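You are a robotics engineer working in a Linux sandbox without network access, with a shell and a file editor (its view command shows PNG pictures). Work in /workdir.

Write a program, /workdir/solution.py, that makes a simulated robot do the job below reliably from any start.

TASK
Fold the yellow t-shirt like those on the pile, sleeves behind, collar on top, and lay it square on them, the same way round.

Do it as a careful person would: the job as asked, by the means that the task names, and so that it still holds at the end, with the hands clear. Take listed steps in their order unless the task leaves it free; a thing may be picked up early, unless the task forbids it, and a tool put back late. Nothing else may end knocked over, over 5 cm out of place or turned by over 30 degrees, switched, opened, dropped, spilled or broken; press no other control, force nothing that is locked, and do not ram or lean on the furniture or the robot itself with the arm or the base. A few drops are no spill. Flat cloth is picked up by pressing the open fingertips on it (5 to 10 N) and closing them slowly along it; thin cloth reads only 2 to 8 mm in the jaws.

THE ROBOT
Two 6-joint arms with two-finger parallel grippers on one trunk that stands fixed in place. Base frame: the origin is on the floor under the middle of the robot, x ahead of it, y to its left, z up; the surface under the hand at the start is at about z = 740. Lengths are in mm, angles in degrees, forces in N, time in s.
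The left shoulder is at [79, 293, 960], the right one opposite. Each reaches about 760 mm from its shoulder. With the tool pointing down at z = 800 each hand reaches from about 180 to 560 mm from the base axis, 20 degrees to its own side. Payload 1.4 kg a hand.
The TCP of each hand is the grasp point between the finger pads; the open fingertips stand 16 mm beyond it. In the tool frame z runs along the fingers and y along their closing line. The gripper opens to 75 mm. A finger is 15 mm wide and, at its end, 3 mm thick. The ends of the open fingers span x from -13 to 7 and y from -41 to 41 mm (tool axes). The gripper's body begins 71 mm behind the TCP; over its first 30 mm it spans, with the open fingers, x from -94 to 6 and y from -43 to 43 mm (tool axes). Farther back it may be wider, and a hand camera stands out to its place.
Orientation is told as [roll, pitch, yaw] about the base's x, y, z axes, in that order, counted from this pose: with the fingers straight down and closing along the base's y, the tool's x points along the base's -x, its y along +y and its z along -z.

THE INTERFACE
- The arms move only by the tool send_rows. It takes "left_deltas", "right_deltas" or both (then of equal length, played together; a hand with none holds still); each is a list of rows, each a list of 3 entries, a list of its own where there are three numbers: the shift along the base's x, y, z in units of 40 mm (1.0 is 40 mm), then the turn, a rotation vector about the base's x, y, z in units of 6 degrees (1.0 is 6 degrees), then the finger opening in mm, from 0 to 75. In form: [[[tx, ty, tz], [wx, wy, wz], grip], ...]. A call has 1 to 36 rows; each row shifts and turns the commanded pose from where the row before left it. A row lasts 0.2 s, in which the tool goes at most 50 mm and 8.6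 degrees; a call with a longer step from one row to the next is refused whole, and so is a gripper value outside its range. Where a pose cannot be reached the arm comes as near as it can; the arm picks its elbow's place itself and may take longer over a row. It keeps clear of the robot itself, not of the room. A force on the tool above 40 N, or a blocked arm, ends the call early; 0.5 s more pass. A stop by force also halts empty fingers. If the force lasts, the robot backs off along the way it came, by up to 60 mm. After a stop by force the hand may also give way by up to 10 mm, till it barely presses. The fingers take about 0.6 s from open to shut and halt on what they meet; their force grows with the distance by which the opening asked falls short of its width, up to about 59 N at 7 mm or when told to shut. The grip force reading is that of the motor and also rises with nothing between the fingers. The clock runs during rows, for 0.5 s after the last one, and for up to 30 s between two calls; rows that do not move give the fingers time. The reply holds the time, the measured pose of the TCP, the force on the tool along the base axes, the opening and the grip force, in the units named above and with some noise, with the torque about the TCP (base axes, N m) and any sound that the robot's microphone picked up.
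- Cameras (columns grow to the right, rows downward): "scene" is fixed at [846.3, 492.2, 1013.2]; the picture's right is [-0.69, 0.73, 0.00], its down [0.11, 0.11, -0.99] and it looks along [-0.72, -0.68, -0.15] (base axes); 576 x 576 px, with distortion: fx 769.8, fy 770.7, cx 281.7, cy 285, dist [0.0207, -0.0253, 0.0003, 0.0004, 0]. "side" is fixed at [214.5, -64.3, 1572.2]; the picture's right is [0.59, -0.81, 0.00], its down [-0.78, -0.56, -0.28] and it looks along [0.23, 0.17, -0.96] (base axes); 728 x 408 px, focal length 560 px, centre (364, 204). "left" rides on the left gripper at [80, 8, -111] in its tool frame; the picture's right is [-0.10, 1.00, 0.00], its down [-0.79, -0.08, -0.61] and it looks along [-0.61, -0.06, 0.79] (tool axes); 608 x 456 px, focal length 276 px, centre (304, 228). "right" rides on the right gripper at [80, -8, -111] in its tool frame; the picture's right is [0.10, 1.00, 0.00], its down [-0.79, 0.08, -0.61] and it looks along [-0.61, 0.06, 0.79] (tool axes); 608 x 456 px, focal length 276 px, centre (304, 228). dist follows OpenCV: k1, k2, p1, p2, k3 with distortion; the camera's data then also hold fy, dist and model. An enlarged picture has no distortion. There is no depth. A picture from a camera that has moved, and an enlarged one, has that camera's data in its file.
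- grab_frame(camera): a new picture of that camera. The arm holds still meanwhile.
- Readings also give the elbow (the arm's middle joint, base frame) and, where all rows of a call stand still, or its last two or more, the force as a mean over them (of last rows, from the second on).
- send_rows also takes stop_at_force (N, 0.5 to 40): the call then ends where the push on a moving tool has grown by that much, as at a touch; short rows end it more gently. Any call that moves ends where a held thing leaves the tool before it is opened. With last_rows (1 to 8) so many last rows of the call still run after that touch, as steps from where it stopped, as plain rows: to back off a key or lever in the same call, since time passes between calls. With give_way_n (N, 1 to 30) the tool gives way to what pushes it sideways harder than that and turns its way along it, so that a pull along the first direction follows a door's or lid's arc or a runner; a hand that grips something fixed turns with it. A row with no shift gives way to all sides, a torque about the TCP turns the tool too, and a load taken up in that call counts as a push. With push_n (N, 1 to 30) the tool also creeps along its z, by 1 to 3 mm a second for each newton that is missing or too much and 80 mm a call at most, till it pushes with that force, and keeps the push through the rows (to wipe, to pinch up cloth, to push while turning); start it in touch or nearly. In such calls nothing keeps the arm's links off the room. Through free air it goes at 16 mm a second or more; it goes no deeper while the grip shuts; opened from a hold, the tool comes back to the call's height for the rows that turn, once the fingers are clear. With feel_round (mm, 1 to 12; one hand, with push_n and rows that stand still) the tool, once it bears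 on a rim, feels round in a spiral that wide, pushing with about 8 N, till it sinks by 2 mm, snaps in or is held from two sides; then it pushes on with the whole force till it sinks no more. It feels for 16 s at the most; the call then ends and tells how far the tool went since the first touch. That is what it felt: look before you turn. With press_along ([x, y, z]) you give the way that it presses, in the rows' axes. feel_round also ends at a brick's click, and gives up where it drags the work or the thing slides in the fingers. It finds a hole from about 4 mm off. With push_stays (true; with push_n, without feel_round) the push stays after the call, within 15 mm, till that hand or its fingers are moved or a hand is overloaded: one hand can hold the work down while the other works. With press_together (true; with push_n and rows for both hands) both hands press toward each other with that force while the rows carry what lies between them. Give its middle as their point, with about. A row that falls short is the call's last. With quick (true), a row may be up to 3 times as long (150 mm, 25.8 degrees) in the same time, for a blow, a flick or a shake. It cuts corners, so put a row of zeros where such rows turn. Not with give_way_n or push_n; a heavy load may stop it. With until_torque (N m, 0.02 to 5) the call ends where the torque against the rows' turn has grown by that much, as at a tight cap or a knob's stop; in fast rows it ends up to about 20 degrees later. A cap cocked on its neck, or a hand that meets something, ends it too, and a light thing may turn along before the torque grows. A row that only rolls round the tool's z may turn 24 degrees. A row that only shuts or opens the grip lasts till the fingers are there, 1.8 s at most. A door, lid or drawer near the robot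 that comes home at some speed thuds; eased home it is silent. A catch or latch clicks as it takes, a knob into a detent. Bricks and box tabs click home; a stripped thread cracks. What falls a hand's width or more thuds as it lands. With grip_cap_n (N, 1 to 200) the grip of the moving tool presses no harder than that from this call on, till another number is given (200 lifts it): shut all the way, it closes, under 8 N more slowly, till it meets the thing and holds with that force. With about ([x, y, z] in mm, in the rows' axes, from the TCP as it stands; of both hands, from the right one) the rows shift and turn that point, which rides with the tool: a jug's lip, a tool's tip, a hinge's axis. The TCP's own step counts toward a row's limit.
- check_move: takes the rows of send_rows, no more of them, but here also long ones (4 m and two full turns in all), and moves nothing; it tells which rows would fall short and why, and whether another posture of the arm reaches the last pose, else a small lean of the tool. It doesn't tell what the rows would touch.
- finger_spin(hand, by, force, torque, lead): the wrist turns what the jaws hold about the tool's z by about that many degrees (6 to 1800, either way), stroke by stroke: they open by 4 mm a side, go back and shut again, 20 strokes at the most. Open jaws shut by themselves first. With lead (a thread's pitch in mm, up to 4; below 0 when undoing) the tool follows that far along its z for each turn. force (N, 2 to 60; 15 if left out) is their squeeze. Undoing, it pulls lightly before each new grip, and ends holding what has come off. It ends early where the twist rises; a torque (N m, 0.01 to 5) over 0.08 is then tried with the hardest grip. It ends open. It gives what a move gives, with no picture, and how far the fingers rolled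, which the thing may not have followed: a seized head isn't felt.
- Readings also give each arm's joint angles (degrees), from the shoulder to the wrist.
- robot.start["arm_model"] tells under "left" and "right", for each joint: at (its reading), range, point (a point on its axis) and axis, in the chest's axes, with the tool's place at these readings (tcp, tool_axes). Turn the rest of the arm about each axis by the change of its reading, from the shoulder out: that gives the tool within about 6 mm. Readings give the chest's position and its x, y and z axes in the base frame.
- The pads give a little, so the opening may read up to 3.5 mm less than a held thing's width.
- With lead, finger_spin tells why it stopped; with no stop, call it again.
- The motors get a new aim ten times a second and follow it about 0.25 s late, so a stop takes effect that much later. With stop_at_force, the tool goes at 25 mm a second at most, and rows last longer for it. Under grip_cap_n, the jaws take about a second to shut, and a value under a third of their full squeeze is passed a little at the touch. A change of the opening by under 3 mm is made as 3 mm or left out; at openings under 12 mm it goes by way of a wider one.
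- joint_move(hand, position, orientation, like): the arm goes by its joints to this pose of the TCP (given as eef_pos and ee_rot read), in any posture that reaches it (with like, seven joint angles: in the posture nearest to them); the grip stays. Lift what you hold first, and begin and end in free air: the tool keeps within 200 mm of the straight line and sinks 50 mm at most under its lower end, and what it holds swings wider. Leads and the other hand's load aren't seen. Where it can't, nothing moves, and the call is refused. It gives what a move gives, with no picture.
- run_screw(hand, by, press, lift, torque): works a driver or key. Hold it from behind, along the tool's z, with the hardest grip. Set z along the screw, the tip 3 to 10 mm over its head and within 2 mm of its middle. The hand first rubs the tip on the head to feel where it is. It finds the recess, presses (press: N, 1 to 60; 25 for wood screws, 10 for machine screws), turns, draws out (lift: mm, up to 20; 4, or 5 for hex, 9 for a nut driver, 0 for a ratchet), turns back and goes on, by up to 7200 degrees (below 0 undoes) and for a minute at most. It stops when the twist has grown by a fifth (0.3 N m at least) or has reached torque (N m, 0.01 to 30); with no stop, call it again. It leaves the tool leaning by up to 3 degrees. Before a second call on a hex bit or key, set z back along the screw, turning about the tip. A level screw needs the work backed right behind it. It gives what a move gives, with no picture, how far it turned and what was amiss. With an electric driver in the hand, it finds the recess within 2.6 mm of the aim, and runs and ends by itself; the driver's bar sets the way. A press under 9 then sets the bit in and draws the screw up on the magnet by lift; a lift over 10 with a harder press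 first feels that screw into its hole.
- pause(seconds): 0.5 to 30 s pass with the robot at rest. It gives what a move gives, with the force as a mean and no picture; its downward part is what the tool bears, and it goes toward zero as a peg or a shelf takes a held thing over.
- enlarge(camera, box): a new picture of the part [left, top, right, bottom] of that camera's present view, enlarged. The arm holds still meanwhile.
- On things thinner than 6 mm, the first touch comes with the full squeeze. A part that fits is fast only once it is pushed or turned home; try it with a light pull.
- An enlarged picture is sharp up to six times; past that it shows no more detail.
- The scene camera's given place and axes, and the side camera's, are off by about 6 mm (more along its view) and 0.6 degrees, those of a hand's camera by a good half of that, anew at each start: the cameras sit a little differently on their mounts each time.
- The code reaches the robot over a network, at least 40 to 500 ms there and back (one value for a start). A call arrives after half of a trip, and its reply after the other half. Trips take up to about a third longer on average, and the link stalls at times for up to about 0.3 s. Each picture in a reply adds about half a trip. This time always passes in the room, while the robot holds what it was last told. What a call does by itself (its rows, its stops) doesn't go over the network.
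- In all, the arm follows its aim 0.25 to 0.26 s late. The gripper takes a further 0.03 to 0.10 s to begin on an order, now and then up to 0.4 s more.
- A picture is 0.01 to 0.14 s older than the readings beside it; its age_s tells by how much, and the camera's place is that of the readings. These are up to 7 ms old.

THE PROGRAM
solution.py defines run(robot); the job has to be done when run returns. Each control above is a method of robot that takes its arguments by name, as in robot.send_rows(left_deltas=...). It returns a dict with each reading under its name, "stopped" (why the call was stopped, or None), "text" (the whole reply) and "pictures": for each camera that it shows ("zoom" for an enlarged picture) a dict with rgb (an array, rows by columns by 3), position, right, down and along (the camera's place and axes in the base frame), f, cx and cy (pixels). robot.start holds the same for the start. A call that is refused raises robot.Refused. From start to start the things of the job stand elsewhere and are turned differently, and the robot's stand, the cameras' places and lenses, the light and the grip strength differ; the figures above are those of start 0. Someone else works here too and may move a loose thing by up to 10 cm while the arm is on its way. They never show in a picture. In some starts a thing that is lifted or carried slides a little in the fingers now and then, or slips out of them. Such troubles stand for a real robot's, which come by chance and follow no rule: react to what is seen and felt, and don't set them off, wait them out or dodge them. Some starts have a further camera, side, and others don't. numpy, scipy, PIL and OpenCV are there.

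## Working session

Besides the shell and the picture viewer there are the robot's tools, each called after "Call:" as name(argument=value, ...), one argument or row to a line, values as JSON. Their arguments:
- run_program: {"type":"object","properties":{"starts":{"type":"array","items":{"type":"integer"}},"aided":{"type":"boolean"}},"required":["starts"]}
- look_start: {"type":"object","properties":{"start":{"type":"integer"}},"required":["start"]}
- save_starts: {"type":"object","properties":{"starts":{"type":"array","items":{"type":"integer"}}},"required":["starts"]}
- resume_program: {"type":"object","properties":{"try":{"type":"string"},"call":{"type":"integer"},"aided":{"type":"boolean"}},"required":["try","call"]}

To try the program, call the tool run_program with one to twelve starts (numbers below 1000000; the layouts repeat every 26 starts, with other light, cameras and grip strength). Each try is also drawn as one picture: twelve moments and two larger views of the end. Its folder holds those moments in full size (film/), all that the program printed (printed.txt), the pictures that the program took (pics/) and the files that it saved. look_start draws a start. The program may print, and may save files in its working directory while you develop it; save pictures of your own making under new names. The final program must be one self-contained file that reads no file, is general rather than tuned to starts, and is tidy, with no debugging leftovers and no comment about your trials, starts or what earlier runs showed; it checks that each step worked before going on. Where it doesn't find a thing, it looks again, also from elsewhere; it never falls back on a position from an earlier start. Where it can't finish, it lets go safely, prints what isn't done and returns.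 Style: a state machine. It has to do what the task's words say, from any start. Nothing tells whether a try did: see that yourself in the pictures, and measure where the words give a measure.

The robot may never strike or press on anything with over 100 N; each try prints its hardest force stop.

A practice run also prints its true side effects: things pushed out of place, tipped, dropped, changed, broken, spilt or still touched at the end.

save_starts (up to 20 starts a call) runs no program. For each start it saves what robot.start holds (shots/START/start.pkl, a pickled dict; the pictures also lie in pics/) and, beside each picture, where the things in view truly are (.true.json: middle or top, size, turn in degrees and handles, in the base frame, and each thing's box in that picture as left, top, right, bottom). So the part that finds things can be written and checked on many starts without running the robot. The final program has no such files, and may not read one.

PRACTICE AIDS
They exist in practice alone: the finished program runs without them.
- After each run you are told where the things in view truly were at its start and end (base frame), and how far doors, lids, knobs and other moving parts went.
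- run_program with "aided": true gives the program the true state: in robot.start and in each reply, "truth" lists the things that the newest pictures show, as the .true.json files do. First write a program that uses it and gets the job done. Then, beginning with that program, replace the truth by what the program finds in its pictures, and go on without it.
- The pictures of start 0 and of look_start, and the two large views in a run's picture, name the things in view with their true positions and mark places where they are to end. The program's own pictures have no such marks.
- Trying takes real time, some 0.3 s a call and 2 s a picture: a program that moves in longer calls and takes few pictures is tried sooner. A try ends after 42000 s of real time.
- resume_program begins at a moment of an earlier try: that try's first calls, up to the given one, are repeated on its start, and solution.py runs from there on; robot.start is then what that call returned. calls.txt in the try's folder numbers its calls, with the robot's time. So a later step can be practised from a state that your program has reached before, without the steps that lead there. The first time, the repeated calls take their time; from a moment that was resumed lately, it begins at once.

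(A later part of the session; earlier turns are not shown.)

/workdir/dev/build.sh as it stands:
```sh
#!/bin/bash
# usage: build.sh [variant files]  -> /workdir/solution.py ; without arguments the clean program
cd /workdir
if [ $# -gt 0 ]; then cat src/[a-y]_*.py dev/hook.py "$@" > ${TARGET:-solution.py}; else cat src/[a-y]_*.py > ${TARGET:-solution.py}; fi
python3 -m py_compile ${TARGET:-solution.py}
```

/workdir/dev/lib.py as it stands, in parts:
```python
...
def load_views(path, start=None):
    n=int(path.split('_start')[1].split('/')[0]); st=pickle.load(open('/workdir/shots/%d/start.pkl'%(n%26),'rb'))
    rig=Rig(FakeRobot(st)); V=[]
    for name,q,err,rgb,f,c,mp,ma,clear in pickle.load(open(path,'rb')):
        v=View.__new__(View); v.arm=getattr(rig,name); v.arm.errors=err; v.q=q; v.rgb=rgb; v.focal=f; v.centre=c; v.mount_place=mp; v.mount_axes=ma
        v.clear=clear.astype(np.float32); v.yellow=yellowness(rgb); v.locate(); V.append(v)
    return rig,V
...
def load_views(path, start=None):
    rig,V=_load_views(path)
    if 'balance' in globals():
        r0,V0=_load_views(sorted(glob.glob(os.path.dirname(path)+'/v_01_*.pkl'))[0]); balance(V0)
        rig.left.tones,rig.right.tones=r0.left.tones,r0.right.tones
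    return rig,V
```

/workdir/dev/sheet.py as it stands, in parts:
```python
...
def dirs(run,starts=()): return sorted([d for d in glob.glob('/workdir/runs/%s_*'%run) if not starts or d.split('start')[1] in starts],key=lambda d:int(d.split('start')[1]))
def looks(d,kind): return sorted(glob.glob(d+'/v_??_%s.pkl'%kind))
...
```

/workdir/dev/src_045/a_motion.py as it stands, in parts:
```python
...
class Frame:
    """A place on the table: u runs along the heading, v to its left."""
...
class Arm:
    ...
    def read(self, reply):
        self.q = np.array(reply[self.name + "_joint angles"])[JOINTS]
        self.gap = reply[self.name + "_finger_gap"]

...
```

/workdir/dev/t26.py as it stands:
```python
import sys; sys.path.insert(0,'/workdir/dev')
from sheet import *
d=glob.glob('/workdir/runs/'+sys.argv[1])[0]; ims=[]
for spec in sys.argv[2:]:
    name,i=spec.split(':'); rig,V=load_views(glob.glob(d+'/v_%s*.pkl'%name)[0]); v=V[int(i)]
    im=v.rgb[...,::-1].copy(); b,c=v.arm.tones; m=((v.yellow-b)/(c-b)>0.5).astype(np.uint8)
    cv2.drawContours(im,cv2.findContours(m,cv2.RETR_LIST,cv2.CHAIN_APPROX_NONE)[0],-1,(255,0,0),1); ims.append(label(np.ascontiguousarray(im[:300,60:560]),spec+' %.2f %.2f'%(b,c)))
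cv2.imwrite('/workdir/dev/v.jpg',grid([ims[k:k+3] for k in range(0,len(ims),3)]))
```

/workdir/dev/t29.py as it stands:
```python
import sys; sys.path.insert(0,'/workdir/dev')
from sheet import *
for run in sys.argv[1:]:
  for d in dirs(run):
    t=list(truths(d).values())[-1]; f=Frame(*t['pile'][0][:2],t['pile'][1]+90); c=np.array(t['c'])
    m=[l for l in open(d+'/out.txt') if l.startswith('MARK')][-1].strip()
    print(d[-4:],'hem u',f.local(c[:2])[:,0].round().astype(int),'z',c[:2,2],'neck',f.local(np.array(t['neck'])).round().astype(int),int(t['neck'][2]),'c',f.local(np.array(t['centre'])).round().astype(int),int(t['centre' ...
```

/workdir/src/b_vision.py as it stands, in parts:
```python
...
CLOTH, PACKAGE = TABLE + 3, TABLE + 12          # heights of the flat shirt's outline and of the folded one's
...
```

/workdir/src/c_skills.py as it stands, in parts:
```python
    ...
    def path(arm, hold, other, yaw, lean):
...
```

Call:
run_program(
  starts=[6061,6034,6055,6022,6077,6010,6038,6014,6067,2928,2888,2931],
  aided=true,
)

```text
start 6061: the program ran to its end; ended at 411 s after 323 calls; force stops 0; side effects: none; picture: runs/051_start6061/film.png
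truly, at the start (base frame, mm): yellow t-shirt middle [415.0, -22.0, 742.0], its own corners (two of the hem, then the upper outer ends) [[170.0, -168.0, 742.0], [198.0, 164.0, 742.0], [551.0, 220.0, 743.0], [508.0, -283.0, 743.0]], the middle of its top edge [617.0, -38.0, 742.0], 100% lying open; folded yellow t-shirt middle [382.0, -492.0, 792.0], turned -72.0 degrees; folded yellow t-shirt middle [388.0, -497.0, 771.0], turned -71.0 degrees; folded yellow t-shirt middle [391.0, -488.0, 750.0], turned -73.0 degrees
truly, at the end (base frame, mm): yellow t-shirt middle [364.0, -499.0, 818.0], its own corners (two of the hem, then the upper outer ends) [[452.0, -429.0, 813.0], [461.0, -515.0, 809.0], [349.0, -486.0, 809.0], [384.0, -548.0, 822.0]], the middle of its top edge [457.0, -460.0, 807.0], 27% lying open; folded yellow t-shirt middle [382.0, -492.0, 792.0], turned -72.0 degrees; folded yellow t-shirt middle [388.0, -497.0, 771.0], turned -71.0 degrees; folded yellow t-shirt middle [391.0, -488.0, 750.0], turned -73.0 degrees
Trouble in lay_on: the jaws do not hold all layers of the shirt
The shirt lies folded on the pile.

start 6034: the program ran to its end; ended at 375 s after 282 calls; force stops 0; side effects: none; picture: runs/051_start6034/film.png
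truly, at the start (base frame, mm): yellow t-shirt middle [498.0, 139.0, 742.0], its own corners (two of the hem, then the upper outer ends) [[315.0, -81.0, 742.0], [232.0, 242.0, 742.0], [546.0, 412.0, 743.0], [672.0, -77.0, 743.0]], the middle of its top edge [694.0, 190.0, 742.0], 100% lying open; folded yellow t-shirt middle [540.0, -360.0, 792.0], turned -93.0 degrees; folded yellow t-shirt middle [544.0, -368.0, 771.0], turned -91.0 degrees
truly, at the end (base frame, mm): yellow t-shirt middle [523.0, -359.0, 816.0], its own corners (two of the hem, then the upper outer ends) [[620.0, -319.0, 814.0], [618.0, -404.0, 817.0], [528.0, -325.0, 809.0], [529.0, -392.0, 815.0]], the middle of its top edge [630.0, -370.0, 809.0], 28% lying open; folded yellow t-shirt middle [540.0, -361.0, 792.0], turned -92.0 degrees; folded yellow t-shirt middle [544.0, -368.0, 771.0], turned -91.0 degrees; folded yellow t-shirt middle [549.0, -365.0, 750.0], turned -94.0 degrees
The shirt lies folded on the pile.

start 6055: the program ran to its end; ended at 325 s after 253 calls; force stops 0; side effects: none; picture: runs/051_start6055/film.png
truly, at the start (base frame, mm): yellow t-shirt middle [487.0, -98.0, 742.0], its own corners (two of the hem, then the upper outer ends) [[237.0, -235.0, 742.0], [277.0, 95.0, 742.0], [631.0, 139.0, 743.0], [571.0, -362.0, 743.0]], the middle of its top edge [688.0, -122.0, 742.0], 100% lying open; folded yellow t-shirt middle [507.0, -489.0, 792.0], turned -118.0 degrees; folded yellow t-shirt middle [504.0, -492.0, 771.0], turned -117.0 degrees; folded yellow t-shirt middle [512.0, -490.0, 750.0], turned -120.0 degrees
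truly, at the end (base frame, mm): yellow t-shirt middle [491.0, -484.0, 815.0], its own corners (two of the hem, then the upper outer ends) [[602.0, -489.0, 814.0], [550.0, -555.0, 806.0], [518.0, -443.0, 811.0], [486.0, -538.0, 819.0]], the middle of its top edge [583.0, -531.0, 810.0], 27% lying open; folded yellow t-shirt middle [506.0, -489.0, 792.0], turned -118.0 degrees; folded yellow t-shirt middle [504.0, -492.0, 771.0], turned -117.0 degrees; folded yellow t-shirt middle [512.0, -490.0, 750.0], turned -120.0 degrees
The shirt lies folded on the pile.

start 6022: the program ran to its end; ended at 298 s after 251 calls; force stops 0; side effects: none; picture: runs/051_start6022/film.png
truly, at the start (base frame, mm): yellow t-shirt middle [520.0, 83.0, 742.0], its own corners (two of the hem, then the upper outer ends) [[281.0, -73.0, 742.0], [297.0, 260.0, 742.0], [646.0, 330.0, 743.0], [623.0, -175.0, 743.0]], the middle of its top edge [723.0, 73.0, 742.0], 100% lying open; folded yellow t-shirt middle [421.0, -392.0, 792.0], turned -121.0 degrees; folded yellow t-shirt middle [418.0, -396.0, 771.0], turned -120.0 degrees; folded yellow t-shirt middle [426.0, -394.0, 750.0], turned -122.0 degrees
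truly, at the end (base frame, mm): yellow t-shirt middle [411.0, -382.0, 815.0], its own corners (two of the hem, then the upper outer ends) [[499.0, -401.0, 811.0], [465.0, -463.0, 809.0], [436.0, -364.0, 811.0], [411.0, -439.0, 821.0]], the middle of its top edge [505.0, -429.0, 804.0], 27% lying open; folded yellow t-shirt middle [421.0, -392.0, 792.0], turned -121.0 degrees; folded yellow t-shirt middle [418.0, -396.0, 771.0], turned -120.0 degrees; folded yellow t-shirt middle [426.0, -394.0, 750.0], turned -122.0 degrees
The shirt lies folded on the pile.

start 6077: the program ran to its end; ended at 266 s after 228 calls; force stops 0; side effects: none; picture: runs/051_start6077/film.png
truly, at the start (base frame, mm): yellow t-shirt middle [496.0, -42.0, 742.0], its own corners (two of the hem, then the upper outer ends) [[243.0, -173.0, 742.0], [291.0, 156.0, 742.0], [646.0, 191.0, 743.0], [573.0, -308.0, 743.0]], the middle of its top edge [697.0, -71.0, 742.0], 100% lying open; folded yellow t-shirt middle [491.0, -580.0, 792.0], turned -74.0 degrees
truly, at the end (base frame, mm): yellow t-shirt middle [472.0, -583.0, 816.0], its own corners (two of the hem, then the upper outer ends) [[553.0, -503.0, 817.0], [546.0, -585.0, 803.0], [480.0, -561.0, 807.0], [508.0, -632.0, 827.0]], the middle of its top edge [566.0, -548.0, 808.0], 26% lying open; folded yellow t-shirt middle [491.0, -580.0, 792.0], turned -74.0 degrees; folded yellow t-shirt middle [497.0, -584.0, 771.0], turned -73.0 degrees; folded yellow t-shirt middle [501.0, -575.0, 750.0], turned -76.0 degrees
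The shirt lies folded on the pile.

start 6010: the program ran to its end; ended at 349 s after 254 calls; force stops 0; side effects: none; picture: runs/051_start6010/film.png
truly, at the start (base frame, mm): yellow t-shirt middle [430.0, 33.0, 742.0], its own corners (two of the hem, then the upper outer ends) [[202.0, -138.0, 742.0], [195.0, 195.0, 742.0], [540.0, 288.0, 743.0], [550.0, -217.0, 743.0]], the middle of its top edge [633.0, 37.0, 742.0], 100% lying open; folded yellow t-shirt middle [444.0, -409.0, 792.0], turned -104.0 degrees; folded yellow t-shirt middle [445.0, -422.0, 771.0], turned -103.0 degrees; folded yellow t-shirt middle [451.0, -415.0, 750.0], turned -106.0 degrees
truly, at the end (base frame, mm): yellow t-shirt middle [434.0, -407.0, 816.0], its own corners (two of the hem, then the upper outer ends) [[535.0, -414.0, 812.0], [516.0, -463.0, 813.0], [457.0, -364.0, 811.0], [445.0, -463.0, 818.0]], the middle of its top edge [536.0, -441.0, 814.0], 26% lying open; folded yellow t-shirt middle [444.0, -409.0, 792.0], turned -104.0 degrees; folded yellow t-shirt middle [445.0, -422.0, 771.0], turned -103.0 degrees; folded yellow t-shirt middle [451.0, -415.0, 750.0], turned -106.0 degrees
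The shirt lies folded on the pile.

start 6038: the program ran to its end; ended at 341 s after 253 calls; force stops 0; side effects: none; picture: runs/051_start6038/film.png
truly, at the start (base frame, mm): yellow t-shirt middle [476.0, 107.0, 742.0], its own corners (two of the hem, then the upper outer ends) [[298.0, -116.0, 742.0], [208.0, 204.0, 742.0], [517.0, 381.0, 743.0], [655.0, -105.0, 743.0]], the middle of its top edge [671.0, 162.0, 742.0], 100% lying open; folded yellow t-shirt middle [319.0, -292.0, 792.0], turned -79.0 degrees; folded yellow t-shirt middle [325.0, -293.0, 771.0], turned -78.0 degrees; folded yellow t-shirt middle [329.0, -286.0, 750.0], turned -81.0 degrees
truly, at the end (base frame, mm): yellow t-shirt middle [308.0, -287.0, 816.0], its own corners (two of the hem, then the upper outer ends) [[393.0, -231.0, 813.0], [404.0, -325.0, 813.0], [316.0, -257.0, 808.0], [336.0, -332.0, 815.0]], the middle of its top edge [412.0, -273.0, 804.0], 27% lying open; folded yellow t-shirt middle [319.0, -292.0, 792.0], turned -79.0 degrees; folded yellow t-shirt middle [325.0, -293.0, 771.0], turned -78.0 degrees; folded yellow t-shirt middle [329.0, -286.0, 750.0], turned -81.0 degrees
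The shirt lies folded on the pile.

start 6014: the program ran to its end; ended at 311 s after 259 calls; force stops 0; side effects: none; picture: runs/051_start6014/film.png
truly, at the start (base frame, mm): yellow t-shirt middle [476.0, 73.0, 742.0], its own corners (two of the hem, then the upper outer ends) [[313.0, -161.0, 742.0], [202.0, 153.0, 742.0], [500.0, 349.0, 743.0], [668.0, -127.0, 743.0]], the middle of its top edge [667.0, 141.0, 742.0], 100% lying open; folded yellow t-shirt middle [367.0, -401.0, 792.0], turned -103.0 degrees; folded yellow t-shirt middle [368.0, -414.0, 771.0], turned -102.0 degrees; folded yellow t-shirt middle [374.0, -408.0, 750.0], turned -105.0 degrees
truly, at the end (base frame, mm): yellow t-shirt middle [358.0, -396.0, 816.0], its own corners (two of the hem, then the upper outer ends) [[461.0, -381.0, 813.0], [431.0, -461.0, 809.0], [371.0, -381.0, 813.0], [351.0, -432.0, 816.0]], the middle of its top edge [460.0, -432.0, 804.0], 27% lying open; folded yellow t-shirt middle [367.0, -401.0, 792.0], turned -103.0 degrees; folded yellow t-shirt middle [368.0, -414.0, 771.0], turned -102.0 degrees; folded yellow t-shirt middle [374.0, -408.0, 750.0], turned -105.0 degrees
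The shirt lies folded on the pile.

start 6067: the program ran to its end; ended at 382 s after 258 calls; force stops 0; side effects: none; picture: runs/051_start6067/film.png
truly, at the start (base frame, mm): yellow t-shirt middle [453.0, 81.0, 742.0], its own corners (two of the hem, then the upper outer ends) [[288.0, -152.0, 742.0], [180.0, 163.0, 742.0], [479.0, 357.0, 743.0], [644.0, -120.0, 743.0]], the middle of its top edge [644.0, 147.0, 742.0], 100% lying open; folded yellow t-shirt middle [415.0, -349.0, 792.0], turned -107.0 degrees; folded yellow t-shirt middle [415.0, -359.0, 771.0], turned -106.0 degrees; folded yellow t-shirt middle [422.0, -353.0, 750.0], turned -108.0 degrees
truly, at the end (base frame, mm): yellow t-shirt middle [399.0, -347.0, 815.0], its own corners (two of the hem, then the upper outer ends) [[507.0, -336.0, 814.0], [478.0, -402.0, 808.0], [421.0, -288.0, 811.0], [407.0, -407.0, 817.0]], the middle of its top edge [502.0, -376.0, 806.0], 27% lying open; folded yellow t-shirt middle [415.0, -349.0, 792.0], turned -107.0 degrees; folded yellow t-shirt middle [415.0, -359.0, 771.0], turned -106.0 degrees; folded yellow t-shirt middle [422.0, -353.0, 750.0], turned -108.0 degrees
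The shirt lies folded on the pile.

start 2928: the program ran to its end; ended at 295 s after 261 calls; force stops 0; side effects: none; picture: runs/051_start2928/film.png
truly, at the start (base frame, mm): yellow t-shirt middle [520.0, 83.0, 742.0], its own corners (two of the hem, then the upper outer ends) [[281.0, -73.0, 742.0], [297.0, 260.0, 742.0], [646.0, 329.0, 743.0], [623.0, -175.0, 743.0]], the middle of its top edge [723.0, 73.0, 742.0], 100% lying open; folded yellow t-shirt middle [421.0, -392.0, 792.0], turned -121.0 degrees; folded yellow t-shirt middle [418.0, -396.0, 771.0], turned -120.0 degrees; folded yellow t-shirt middle [426.0, -394.0, 750.0], turned -122.0 degrees
truly, at the end (base frame, mm): yellow t-shirt middle [409.0, -382.0, 816.0], its own corners (two of the hem, then the upper outer ends) [[522.0, -399.0, 815.0], [464.0, -471.0, 812.0], [406.0, -339.0, 811.0], [400.0, -418.0, 818.0]], the middle of its top edge [498.0, -435.0, 814.0], 26% lying open; folded yellow t-shirt middle [421.0, -393.0, 792.0], turned -121.0 degrees; folded yellow t-shirt middle [418.0, -396.0, 771.0], turned -120.0 degrees; folded yellow t-shirt middle [426.0, -394.0, 750.0], turned -122.0 degrees
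The shirt lies folded on the pile.

start 2888: the program ran to its end; ended at 297 s after 252 calls; force stops 0; side effects: none; picture: runs/051_start2888/film.png
truly, at the start (base frame, mm): yellow t-shirt middle [498.0, 139.0, 742.0], its own corners (two of the hem, then the upper outer ends) [[315.0, -81.0, 742.0], [232.0, 242.0, 742.0], [546.0, 412.0, 743.0], [672.0, -77.0, 743.0]], the middle of its top edge [694.0, 190.0, 742.0], 100% lying open
truly, at the end (base frame, mm): yellow t-shirt middle [531.0, -366.0, 816.0], its own corners (two of the hem, then the upper outer ends) [[617.0, -317.0, 812.0], [611.0, -398.0, 806.0], [552.0, -322.0, 811.0], [559.0, -411.0, 830.0]], the middle of its top edge [631.0, -382.0, 804.0], 27% lying open; folded yellow t-shirt middle [540.0, -360.0, 792.0], turned -93.0 degrees; folded yellow t-shirt middle [544.0, -368.0, 771.0], turned -91.0 degrees; folded yellow t-shirt middle [549.0, -365.0, 750.0], turned -94.0 degrees
The shirt lies folded on the pile.

start 2931: the program ran to its end; ended at 269 s after 234 calls; force stops 0; side effects: none; picture: runs/051_start2931/film.png
truly, at the start (base frame, mm): yellow t-shirt middle [496.0, -42.0, 742.0], its own corners (two of the hem, then the upper outer ends) [[243.0, -173.0, 742.0], [291.0, 156.0, 742.0], [646.0, 191.0, 743.0], [573.0, -308.0, 743.0]], the middle of its top edge [697.0, -71.0, 742.0], 100% lying open; folded yellow t-shirt middle [491.0, -580.0, 792.0], turned -74.0 degrees; folded yellow t-shirt middle [497.0, -584.0, 771.0], turned -73.0 degrees; folded yellow t-shirt middle [501.0, -575.0, 750.0], turned -76.0 degrees
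truly, at the end (base frame, mm): yellow t-shirt middle [478.0, -579.0, 815.0], its own corners (two of the hem, then the upper outer ends) [[561.0, -494.0, 816.0], [574.0, -577.0, 806.0], [483.0, -532.0, 817.0], [511.0, -629.0, 819.0]], the middle of its top edge [575.0, -551.0, 810.0], 27% lying open; folded yellow t-shirt middle [491.0, -580.0, 792.0], turned -74.0 degrees; folded yellow t-shirt middle [497.0, -584.0, 771.0], turned -73.0 degrees; folded yellow t-shirt middle [501.0, -575.0, 750.0], turned -76.0 degrees
The shirt lies folded on the pile.
```

```bash
cd /workdir; dev/build.sh; cat > dev/rep.sh <<'E'
#!/bin/bash
cd /workdir; for d in runs/$1_*; do f=$d/out.txt; echo "${d#*start} $(grep LOWER $f | cut -c7-9 | tr '\n' ' ')$(grep COLLAR $f | tail -1 | sed 's/COLLAR/C/') S$(grep STRIP $f | tail -1 | grep -o 'L [0-9]*' | cut -c3-) K$(grep PACKAGE $f | sed -n '1p;$p' | grep -o 'L.*W [0-9]*' | tr -d 'LW\n' | tr -s ' ') g$(grep SCOOP $f | cut -d' ' -f2 | tr '\n' ' ')$(grep OVERH $f | tail -1 | sed 's/\.[0-9]//g; s/OVERHANG /O/')"; done > /tmp/a.txt
python3 dev/t29.py $1 | sed 's/size None.*//; s/ z \[[0-9 ]*\]//' | cut -c5- | tr -s ' ' | paste /tmp/a.txt - | tr '\t' ' '
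python3 dev/fin.py $1 check_package:0; cp dev/v.jpg dev/v2.jpg;  python3 dev/fin.py $1 inspect:-1; python3 -c "
import cv2,numpy as np
cv2.imwrite('/workdir/dev/v.jpg',cv2.resize(np.vstack([cv2.imread('/workdir/dev/v2.jpg'),cv2.imread('/workdir/dev/v.jpg')]),None,fx=.9,fy=.9,interpolation=cv2.INTER_AREA))"
E
chmod +x dev/rep.sh; dev/rep.sh 051
```

```text
2888 217 C 27 8 206 18 S435 K 201 186 199 189 g7.2 O[-1 2 9 4]  hem u [75 73] neck [ 92 -17] 804 c [-9 -6] 816 top 847 
2928 196 215 C 27 4 193 67 S444 K 197 190 209 190 g6.8 O[-1 -4 1 15]  hem u [90 77] neck [88 4] 814 c [-16 3] 816 top 845 
2931 214 229 C 27 8 202 32 S443 K 213 182 211 184 g6.1 O[-3 -3 7 11]  hem u [91 81] neck [89 5] 810 c [-12 5] 815 top 840 
6010 220 C 27 8 210 19 S442 K 215 186 212 186 g6.8 O[-3 2 2 0]  hem u [90 83] neck [97 -9] 814 c [-10 0] 816 top 841 
6014 231 223 C 27 8 219 0 S437 K 217 194 215 194 g6.8 O[-7 -0 3 13]  hem u [87 76] neck [98 -9] 804 c [-10 3] 816 top 844 
6022 219 C 27 8 210 21 S442 K 213 190 207 188 g6.7 O[3 -3 4 10]  hem u [71 74] neck [91 12] 804 c [-14 3] 815 top 843 
6034 209 222 C 27 8 198 43 S444 K 213 196 212 192 g6.3 O[1 -2 5 9]  hem u [78 79] neck [90 -6] 809 c [-17 1] 816 top 851 
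6038 221 C 27 8 211 19 S444 K 214 196 210 197 g6.3 O[-5 0 1 17]  hem u [84 77] neck [95 1] 804 c [-10 7] 816 top 842 
6055 223 C 27 8 211 16 S444 K 216 192 214 194 g8.1 O[3 -5 4 10]  hem u [85 70] neck [88 -1] 810 c [-16 -3] 815 top 843 
6061 212 221 C 27 8 201 32 S440 K 204 186 206 180 g5.5 7.0 O[1 -5 16 10]  hem u [86 68] neck [81 7] 807 c [-19 -1] 818 top 845 
6067 223 C 27 8 211 16 S443 K 210 184 210 188 g7.6 O[1 -2 4 6]  hem u [84 76] neck [91 0] 806 c [-16 -3] 815 top 841 
6077 216 C 27 8 207 22 S437 K 213 180 211 182 g8.4 O[1 -7 3 11]  hem u [81 51] neck [81 10] 808 c [-19 2] 816 top 846 
```

View /workdir/dev/v.jpg

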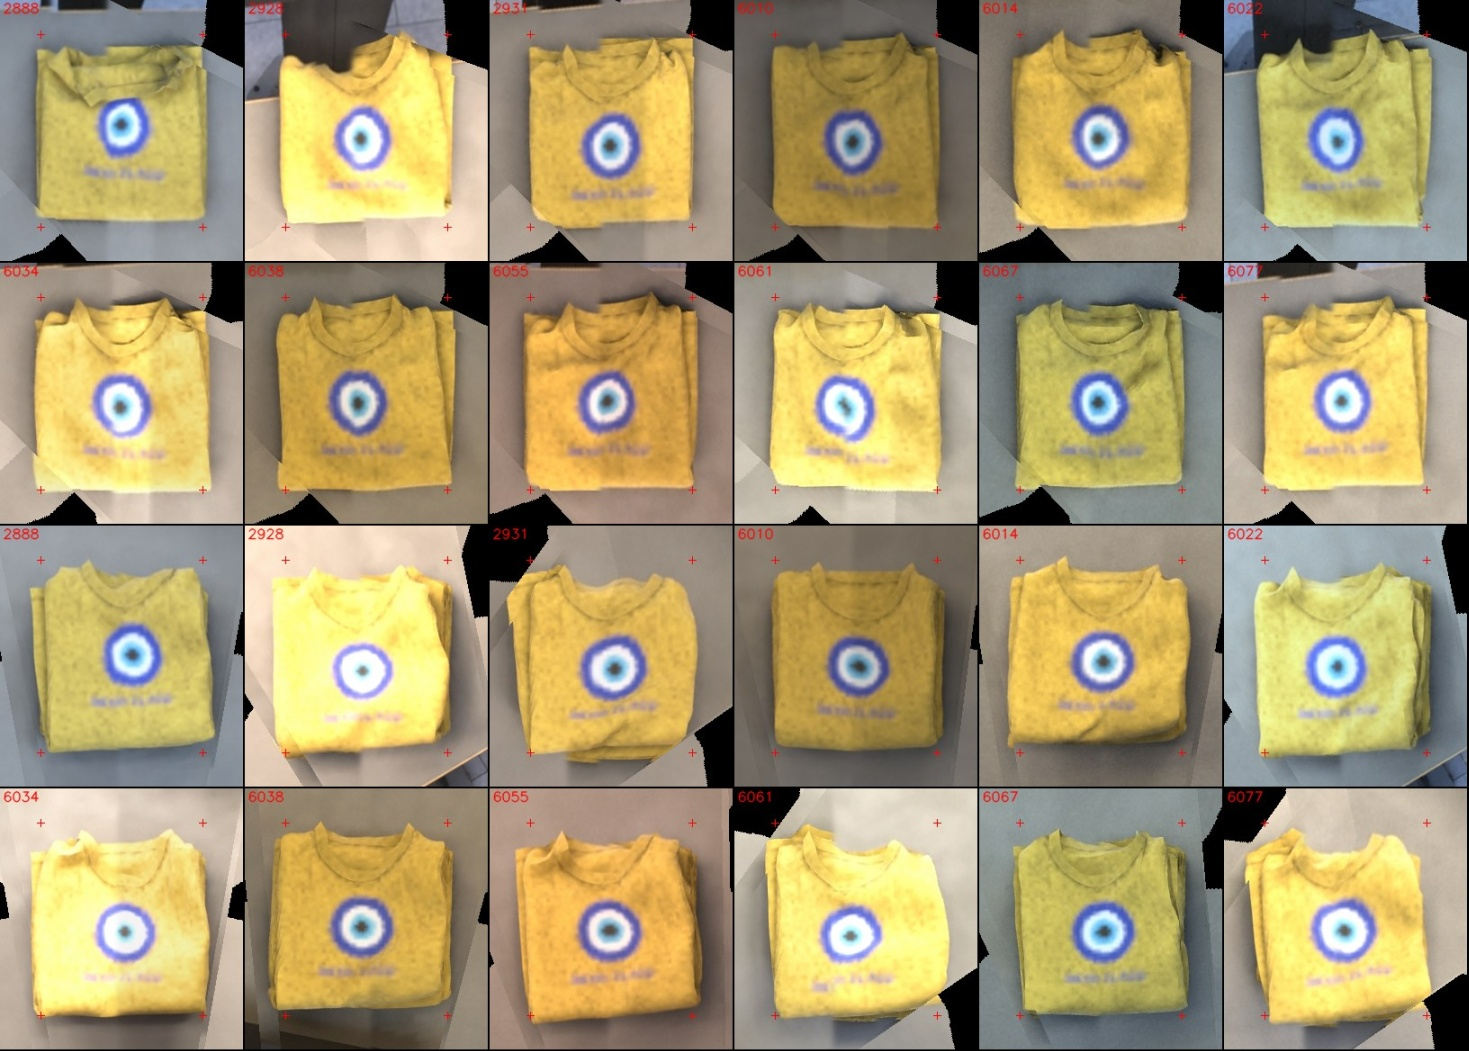

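```bash
cd /workdir && for n in 2888 2928 6010; do f=runs/051_start$n/out.txt; echo == $n; grep ERRORS $f | cut -c8-; sed -n '/STATE check_strip/,/^PACKAGE/p' $f | grep -E 'TRUTH|PINCH|LOWER|STRIP' | sed "s/'top.*//; s/like.*//" | cut -c1-170; grep -B3 -m1 'STATE check_package' $f | grep send_ | sed 's/F\[[^]]*\]//g'| cut -c22-150; done; python3 dev/t26.py 051_start2888 lower0:0 lower0:1 07:2; cp dev/v.jpg /tmp/a.jpg; python3 dev/t26.py 051_start2928 lower0:0 lower0:1 lower1:1; cp dev/v.jpg /tmp/b.jpg; python3 dev/t26.py 051_start6010 lower0:0 lower0:1 07:2; python3 -c "
import cv2,numpy as np
cv2.imwrite('dev/v.jpg',np.vstack([cv2.imread(p)[:260] for p in ('/tmp/a.jpg','/tmp/b.jpg','dev/v.jpg')]))"
```

```text
== 2888
[-1.7 0.9 1.8 0.9 -1.1 1.1 -0.3 -0.4 -0.1 4.6 0.1 -3.8 4.5 -1.2 7.7] [1.3 1.0 0.6 -1.6 0.7 -3.2 0.2 0.3 -0.0 -5.1 -1.6 -3.1 -4.6 1.1 5.2]
TRUTH 06_check_strip {'c': [[273, -48, 752], [261, 41, 765], [577, -64, 763], [586, 57, 747]], 'neck': [686.0, 1.0, 742.0], 
STRIP [462.4 6.4] 1.3 L 435 W 192 neck 0 
PINCH [('left', 2.7), ('right', 2.3)]
LOWER 217.5
TRUTH 07_check_package {'c': [[250, -49, 749], [245, 32, 758], [313, -53, 749], [306, 37, 757]], 'neck': [295.0, 3.0, 770.0], 
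l [277.2 43.7 784.6] [12.7 -30.8 -86.4] g2.3  r [279.0 -78.2 778.6] [-6.6 -29.1 80.8] g2.2   
l [235.8 39.4 846.3] [13.7 -32.8 -87.2] g24.3  r [244.3 -77.3 838.5] [-8.1 -31.0 81.3] g24.1   
== 2928
[-0.1 0.6 0.5 -3.9 -0.4 -1.0 -0.0 0.1 0.1 1.4 -1.8 -5.4 0.6 2.8 4.3] [0.3 1.1 -0.5 -3.1 -0.4 3.3 -0.4 -0.1 0.1 0.4 -2.1 -3.2 -0.6 -2.8 0.1]
TRUTH 06_check_strip {'c': [[257, -43, 751], [248, 28, 760], [572, -49, 758], [573, 24, 759]], 'neck': [672.0, 23.0, 742.0], 
STRIP [470.5 9.7] 3.5 L 444 W 178 neck 0 
PINCH [('left', 2.4), ('right', 3.2)]
LOWER 196.5
LOWER 215.25
TRUTH 07_check_package {'c': [[210, -39, 714], [203, 32, 731], [322, -57, 749], [296, 16, 757]], 'neck': [198.0, -11.0, 729.0], 
l [257.3 52.7 778.8] [2.8 -25.9 -76.9] g2.4  r [266.8 -80.2 779.8] [-3.9 -26.1 87.9] g3.0   
l [223.1 54.4 834.3] [4.1 -27.1 -77.3] g24.0  r [234.6 -84.8 835.7] [-6.6 -26.7 89.0] g23.6   
== 6010
[-0.8 1.2 -0.3 2.7 -0.4 3.6 0.3 -0.1 -0.3 1.3 4.2 -6.7 2.9 4.4 -1.0] [1.1 1.1 -0.3 -0.6 0.6 -0.2 -0.1 0.2 0.2 0.3 -5.5 -3.0 -2.9 -4.4 -2.0]
TRUTH 06_check_strip {'c': [[272, -42, 751], [268, 24, 752], [575, -55, 766], [593, 66, 753]], 'neck': [690.0, 8.0, 742.0], 
STRIP [472.8 7.7] 1.6 L 442 W 176 neck 0 
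PINCH [('left', 2.0), ('right', 3.4)]
LOWER 220.5
TRUTH 07_check_package {'c': [[257, -19, 750], [262, 29, 749], [343, -53, 749], [330, 43, 753]], 'neck': [244.0, 3.0, 747.0], 
l [281.7 45.0 789.5] [12.9 -30.6 -88.2] g2.0  r [285.8 -69.0 780.8] [-8.3 -29.8 84.5] g3.4   
l [243.6 44.2 848.8] [14.6 -32.6 -89.0] g23.8  r [249.6 -70.6 839.1] [-10.2 -30.6 85.3] g24.5   
```

View /workdir/dev/v.jpg

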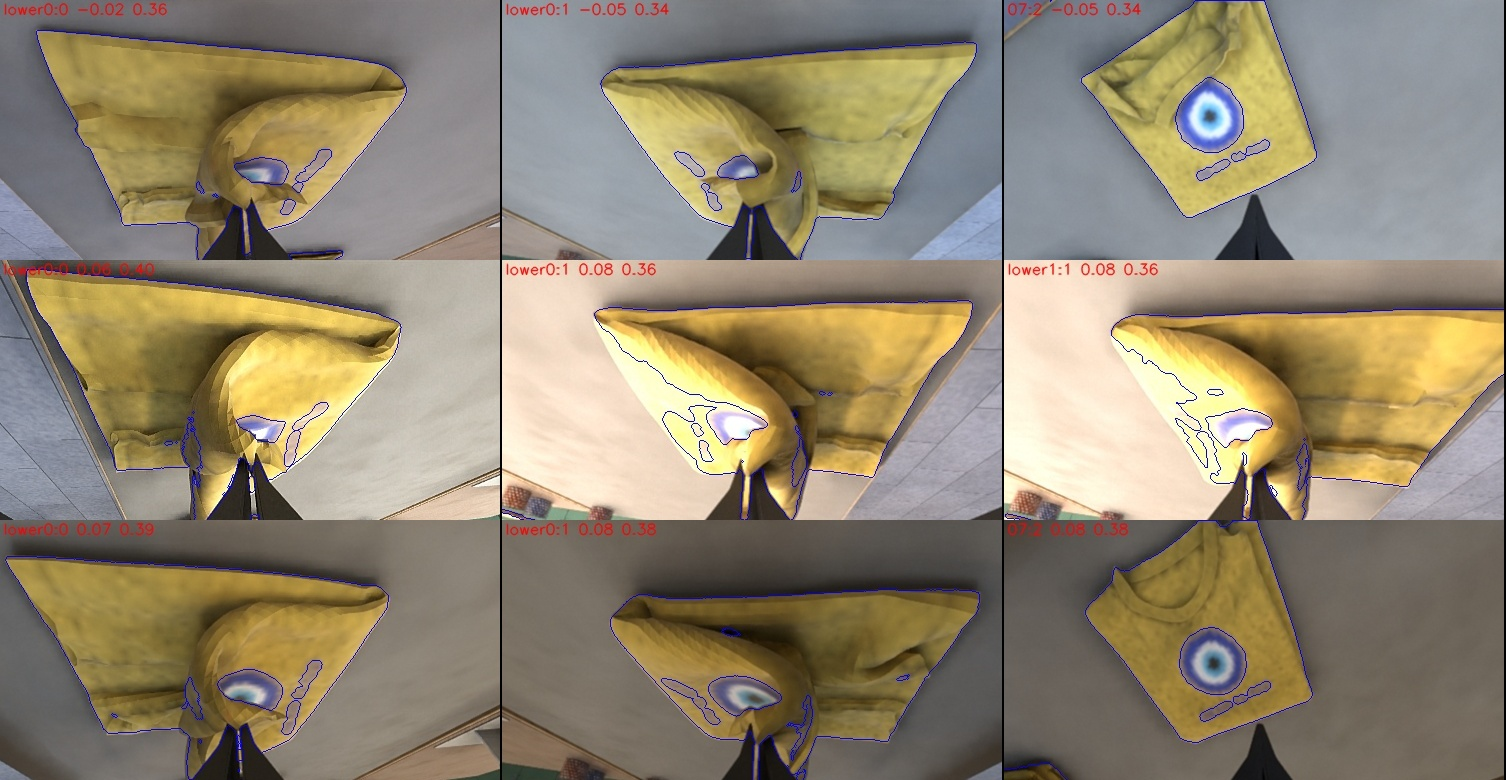

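```bash
cd /workdir && cat > dev/t33.py <<'E'
import sys; sys.path.insert(0,'/workdir/dev')
from sheet import *
R=[]
for run in sys.argv[1:]:
  for d in dirs(run):
    L=open(d+'/out.txt').read().split('\n'); num=lambda l:[float(w) for w in re.findall(r'-?\d+\.?\d*',l)]
    a=np.array(num([l for l in L if l.startswith('REP package')][-1])[:12]).reshape(6,2); b=np.array(num([l for l in L if l.startswith('REP final')][-1])[:12]).reshape(6,2)
    A,B=a-a.mean(0),b-b.mean(0); rot=np.degrees(np.arctan2((A[:,0]*B[:,1]-A[:,1]*B[:,0]).sum(),(A*B).sum()))
    k=[i for i,l in enumerate(L) if l.startswith('SCOOP')][-1]; s=num(L[k-1])[2:]; e=num(L[[i for i,l in enumerate(L) if l.startswith('NOTE lag')][-1]-1])[2:]
    p=num([l for l in L if l.startswith('PILE')][-1]); q=num([l for l in L if l.startswith('PACKAGE')][-1])
    rig,V=load_views(looks(d,'inspect')[-1]); f=Frame(*p[:3])
    R.append((s[4],d[-4:],'pile %4.0f %4.0f %3.0f  spin %3.0f pitch %3.0f end %3.0f roll %2.0f %2.0f | rot %3.0f  dc %3.0f %3.0f dneck %3.0f %3.0f dhemL %3.0f %3.0f dhemR %3.0f %3.0f'%(*p[:3],p[2]-q[2],s[4],e[4],s[3],e[3],rot,*(b-a)[5],*(b-a)[4],*(b-a)[0],*(b-a)[1])))
for r in sorted(R): print(*r[1:])
E
python3 dev/t33.py 044 046 051
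```

```text
2931 pile  502 -576  18  spin  -5 pitch -19 end -39 roll 65 12 | rot   4  dc  -9   1 dneck -35  12 dhemL -10  11 dhemR -11   5
2931 pile  503 -577  19  spin  -6 pitch -19 end -39 roll 65 12 | rot   2  dc  -8   8 dneck -10   3 dhemL  -2  27 dhemR -20  12
6077 pile  503 -576  18  spin  -4 pitch -19 end -39 roll 65 12 | rot   3  dc -14   5 dneck -23  13 dhemL -12  23 dhemR -40  14
2937 pile  479 -359  -2  spin   3 pitch  -8 end  -6 roll 60 16 | rot   3  dc  -7  10 dneck -19   6 dhemL -10  26 dhemR  -5  15
2882 pile  472 -490 -19  spin   0 pitch  -7 end  -8 roll 59 16 | rot   3  dc   7  12 dneck   5  11 dhemL   9  28 dhemR  -4   9
2874 pile  506 -370  -7  spin   4 pitch  -6 end  -9 roll 61 18 | rot  -2  dc   2  17 dneck   1   6 dhemL   8  20 dhemR  -3   8
6055 pile  504 -500 -30  spin   7 pitch  -6 end -10 roll 60 19 | rot   1  dc  -2   2 dneck  -7   5 dhemL   0  12 dhemR -11   7
2888 pile  538 -357  -2  spin   2 pitch  -5 end -13 roll 60 20 | rot   6  dc -12   1 dneck  44   7 dhemL -14  10 dhemR -21  12
6034 pile  534 -363  -2  spin   3 pitch  -5 end -13 roll 60 20 | rot  -1  dc  -5   4 dneck  -9  -1 dhemL  -6   8 dhemR  -5  -3
2860 pile  447 -324  -9  spin  -3 pitch  -5 end  -4 roll 62 20 | rot   2  dc  -3  -2 dneck  -5   5 dhemL  -2   6 dhemR   1  -4
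2914 pile  538 -360  -2  spin   5 pitch  -5 end -13 roll 60 20 | rot   1  dc  -9   6 dneck -14   7 dhemL  -5  11 dhemR  -8   0
2913 pile  293 -375 -10  spin   5 pitch  -4 end  -2 roll 60 18 | rot  -1  dc   3   8 dneck  -3   9 dhemL   6  26 dhemR   3   7
2861 pile  295 -375 -10  spin   9 pitch  -4 end  -2 roll 59 18 | rot   0  dc   1   8 dneck   4   8 dhemL   5  14 dhemR   3   0
2872 pile  356 -510 -12  spin  -2 pitch  -4 end  -2 roll 58 16 | rot   3  dc   1   5 dneck   2   9 dhemL   6  23 dhemR  -7   4
2912 pile  449 -321  -9  spin   6 pitch  -3 end  -4 roll 62 20 | rot   1  dc  -4   7 dneck  -5  11 dhemL  -3  12 dhemR  -1   7
6061 pile  375 -501  18  spin   0 pitch  -3 end  -1 roll 56 12 | rot   3  dc   0   4 dneck  -4   6 dhemL   2  19 dhemR -11   0
2868 pile  360 -407 -14  spin   2 pitch  -3 end  -1 roll 59 16 | rot  -0  dc   2   6 dneck  -1   4 dhemL   4  12 dhemR   2  -5
2925 pile  365 -385   1  spin  -4 pitch  -2 end  -1 roll 58 16 | rot   6  dc  -6  15 dneck  -8  26 dhemL  -7  28 dhemR  -5  22
2878 pile  431 -306 -16  spin  -0 pitch  -2 end  -1 roll 59 16 | rot  -1  dc  -4   5 dneck  -6   2 dhemL   0  14 dhemR -20  -1
6014 pile  362 -407 -14  spin   1 pitch  -2 end  -1 roll 58 16 | rot  -4  dc   4  12 dneck  -2  -1 dhemL   6   8 dhemR  -2  -2
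2915 pile  379 -501  19  spin  -6 pitch  -2 end  -0 roll 56 12 | rot   2  dc   0  10 dneck  -3  15 dhemL   5  19 dhemR   1   3
2920 pile  361 -407 -14  spin  -4 pitch  -1 end  -0 roll 57 16 | rot  -3  dc  -2  16 dneck  -6   9 dhemL   1  17 dhemR  -7   7
6067 pile  429 -343 -16  spin  -1 pitch  -1 end   2 roll 58 19 | rot  -1  dc -16   2 dneck -21   3 dhemL -10  13 dhemR -22   3
2928 pile  431 -395 -31  spin   2 pitch  -1 end   2 roll 57 18 | rot  -3  dc  -7  11 dneck  -9   8 dhemL  -6  17 dhemR -20  -3
2870 pile  406 -405  -5  spin  -3 pitch  -1 end   0 roll 59 19 | rot   0  dc  -3   8 dneck  -3  18 dhemL   0  17 dhemR -11   5
2876 pile  431 -397 -31  spin   1 pitch  -1 end   2 roll 56 18 | rot   4  dc  -9  10 dneck  -8  14 dhemL  -4  27 dhemR  -2  17
2928 pile  432 -396 -31  spin  -9 pitch  -1 end   2 roll 58 18 | rot  -3  dc  -1   4 dneck   0   0 dhemL   1   6 dhemR  -7  -5
6022 pile  434 -395 -31  spin  -1 pitch  -1 end   2 roll 57 18 | rot  -2  dc  -8  10 dneck -11   5 dhemL  -9  12 dhemR -12   2
2864 pile  446 -412 -14  spin   4 pitch  -0 end  -1 roll 59 18 | rot   3  dc  -8   5 dneck  -9   9 dhemL  -6  13 dhemR  -4   9
6010 pile  444 -411 -14  spin   3 pitch  -0 end  -1 roll 59 19 | rot  -1  dc  -5   4 dneck  -8   1 dhemL  -4   4 dhemR  -8   0
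2922 pile  407 -404  -5  spin  -6 pitch   0 end   1 roll 58 18 | rot  -0  dc  -4   1 dneck  -6  -1 dhemL  -4   5 dhemR  -5  -9
6038 pile  318 -301  10  spin  -1 pitch   1 end  -0 roll 60 18 | rot  -3  dc   6  13 dneck   2   1 dhemL   8  15 dhemR   3  10
2866 pile  319 -299  10  spin  -6 pitch   2 end   0 roll 59 18 | rot   2  dc  -3  11 dneck  -3  13 dhemL   4  30 dhemR  -2   8
2936 pile  485 -347 -10  spin   4 pitch   2 end  -0 roll 57 19 | rot   1  dc -11  10 dneck -20  15 dhemL -10  17 dhemR  -8   0
2917 pile  367 -353  -6  spin   5 pitch   2 end   1 roll 60 19 | rot   4  dc  -7   3 dneck  -8  16 dhemL  -3  12 dhemR  -5   1
2880 pile  419 -445   1  spin  -5 pitch   3 end  -0 roll 57 19 | rot   2  dc -14   4 dneck -14  10 dhemL -13  14 dhemR -12  -2
```

```bash
cd /workdir && ls && ls runs && wc -l src/*.py solution.py && cat dev/build.sh && df -h . | tail -1
```

```text
__pycache__
dev
pics
runs
shots
solution.py
src
start0
044_start2860
044_start2861
044_start2864
044_start2866
044_start2868
044_start2870
044_start2872
044_start2874
044_start2876
044_start2878
044_start2880
044_start2882
045_start2887
045_start2888
045_start2889
045_start2892
045_start2895
045_start2898
045_start2900
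045_start2902
045_start2905
045_start2907
045_start2910
045_start2911
046_start2912
046_start2913
046_start2914
046_start2915
046_start2917
046_start2920
046_start2922
046_start2925
046_start2928
046_start2931
046_start2936
046_start2937
051_start2888
051_start2928
051_start2931
051_start6010
051_start6014
051_start6022
051_start6034
051_start6038
051_start6055
051_start6061
051_start6067
051_start6077
   402 src/a_motion.py
   364 src/b_vision.py
   436 src/c_skills.py
   280 src/d_job.py
  1482 solution.py
  2964 total
#!/bin/bash
# usage: build.sh [variant files]  -> /workdir/solution.py ; without arguments the clean program
cd /workdir
if [ $# -gt 0 ]; then cat src/[a-y]_*.py dev/hook.py "$@" > ${TARGET:-solution.py}; else cat src/[a-y]_*.py > ${TARGET:-solution.py}; fi
python3 -m py_compile ${TARGET:-solution.py}
/dev/vda        252G  8.5G   73G  11% /
```

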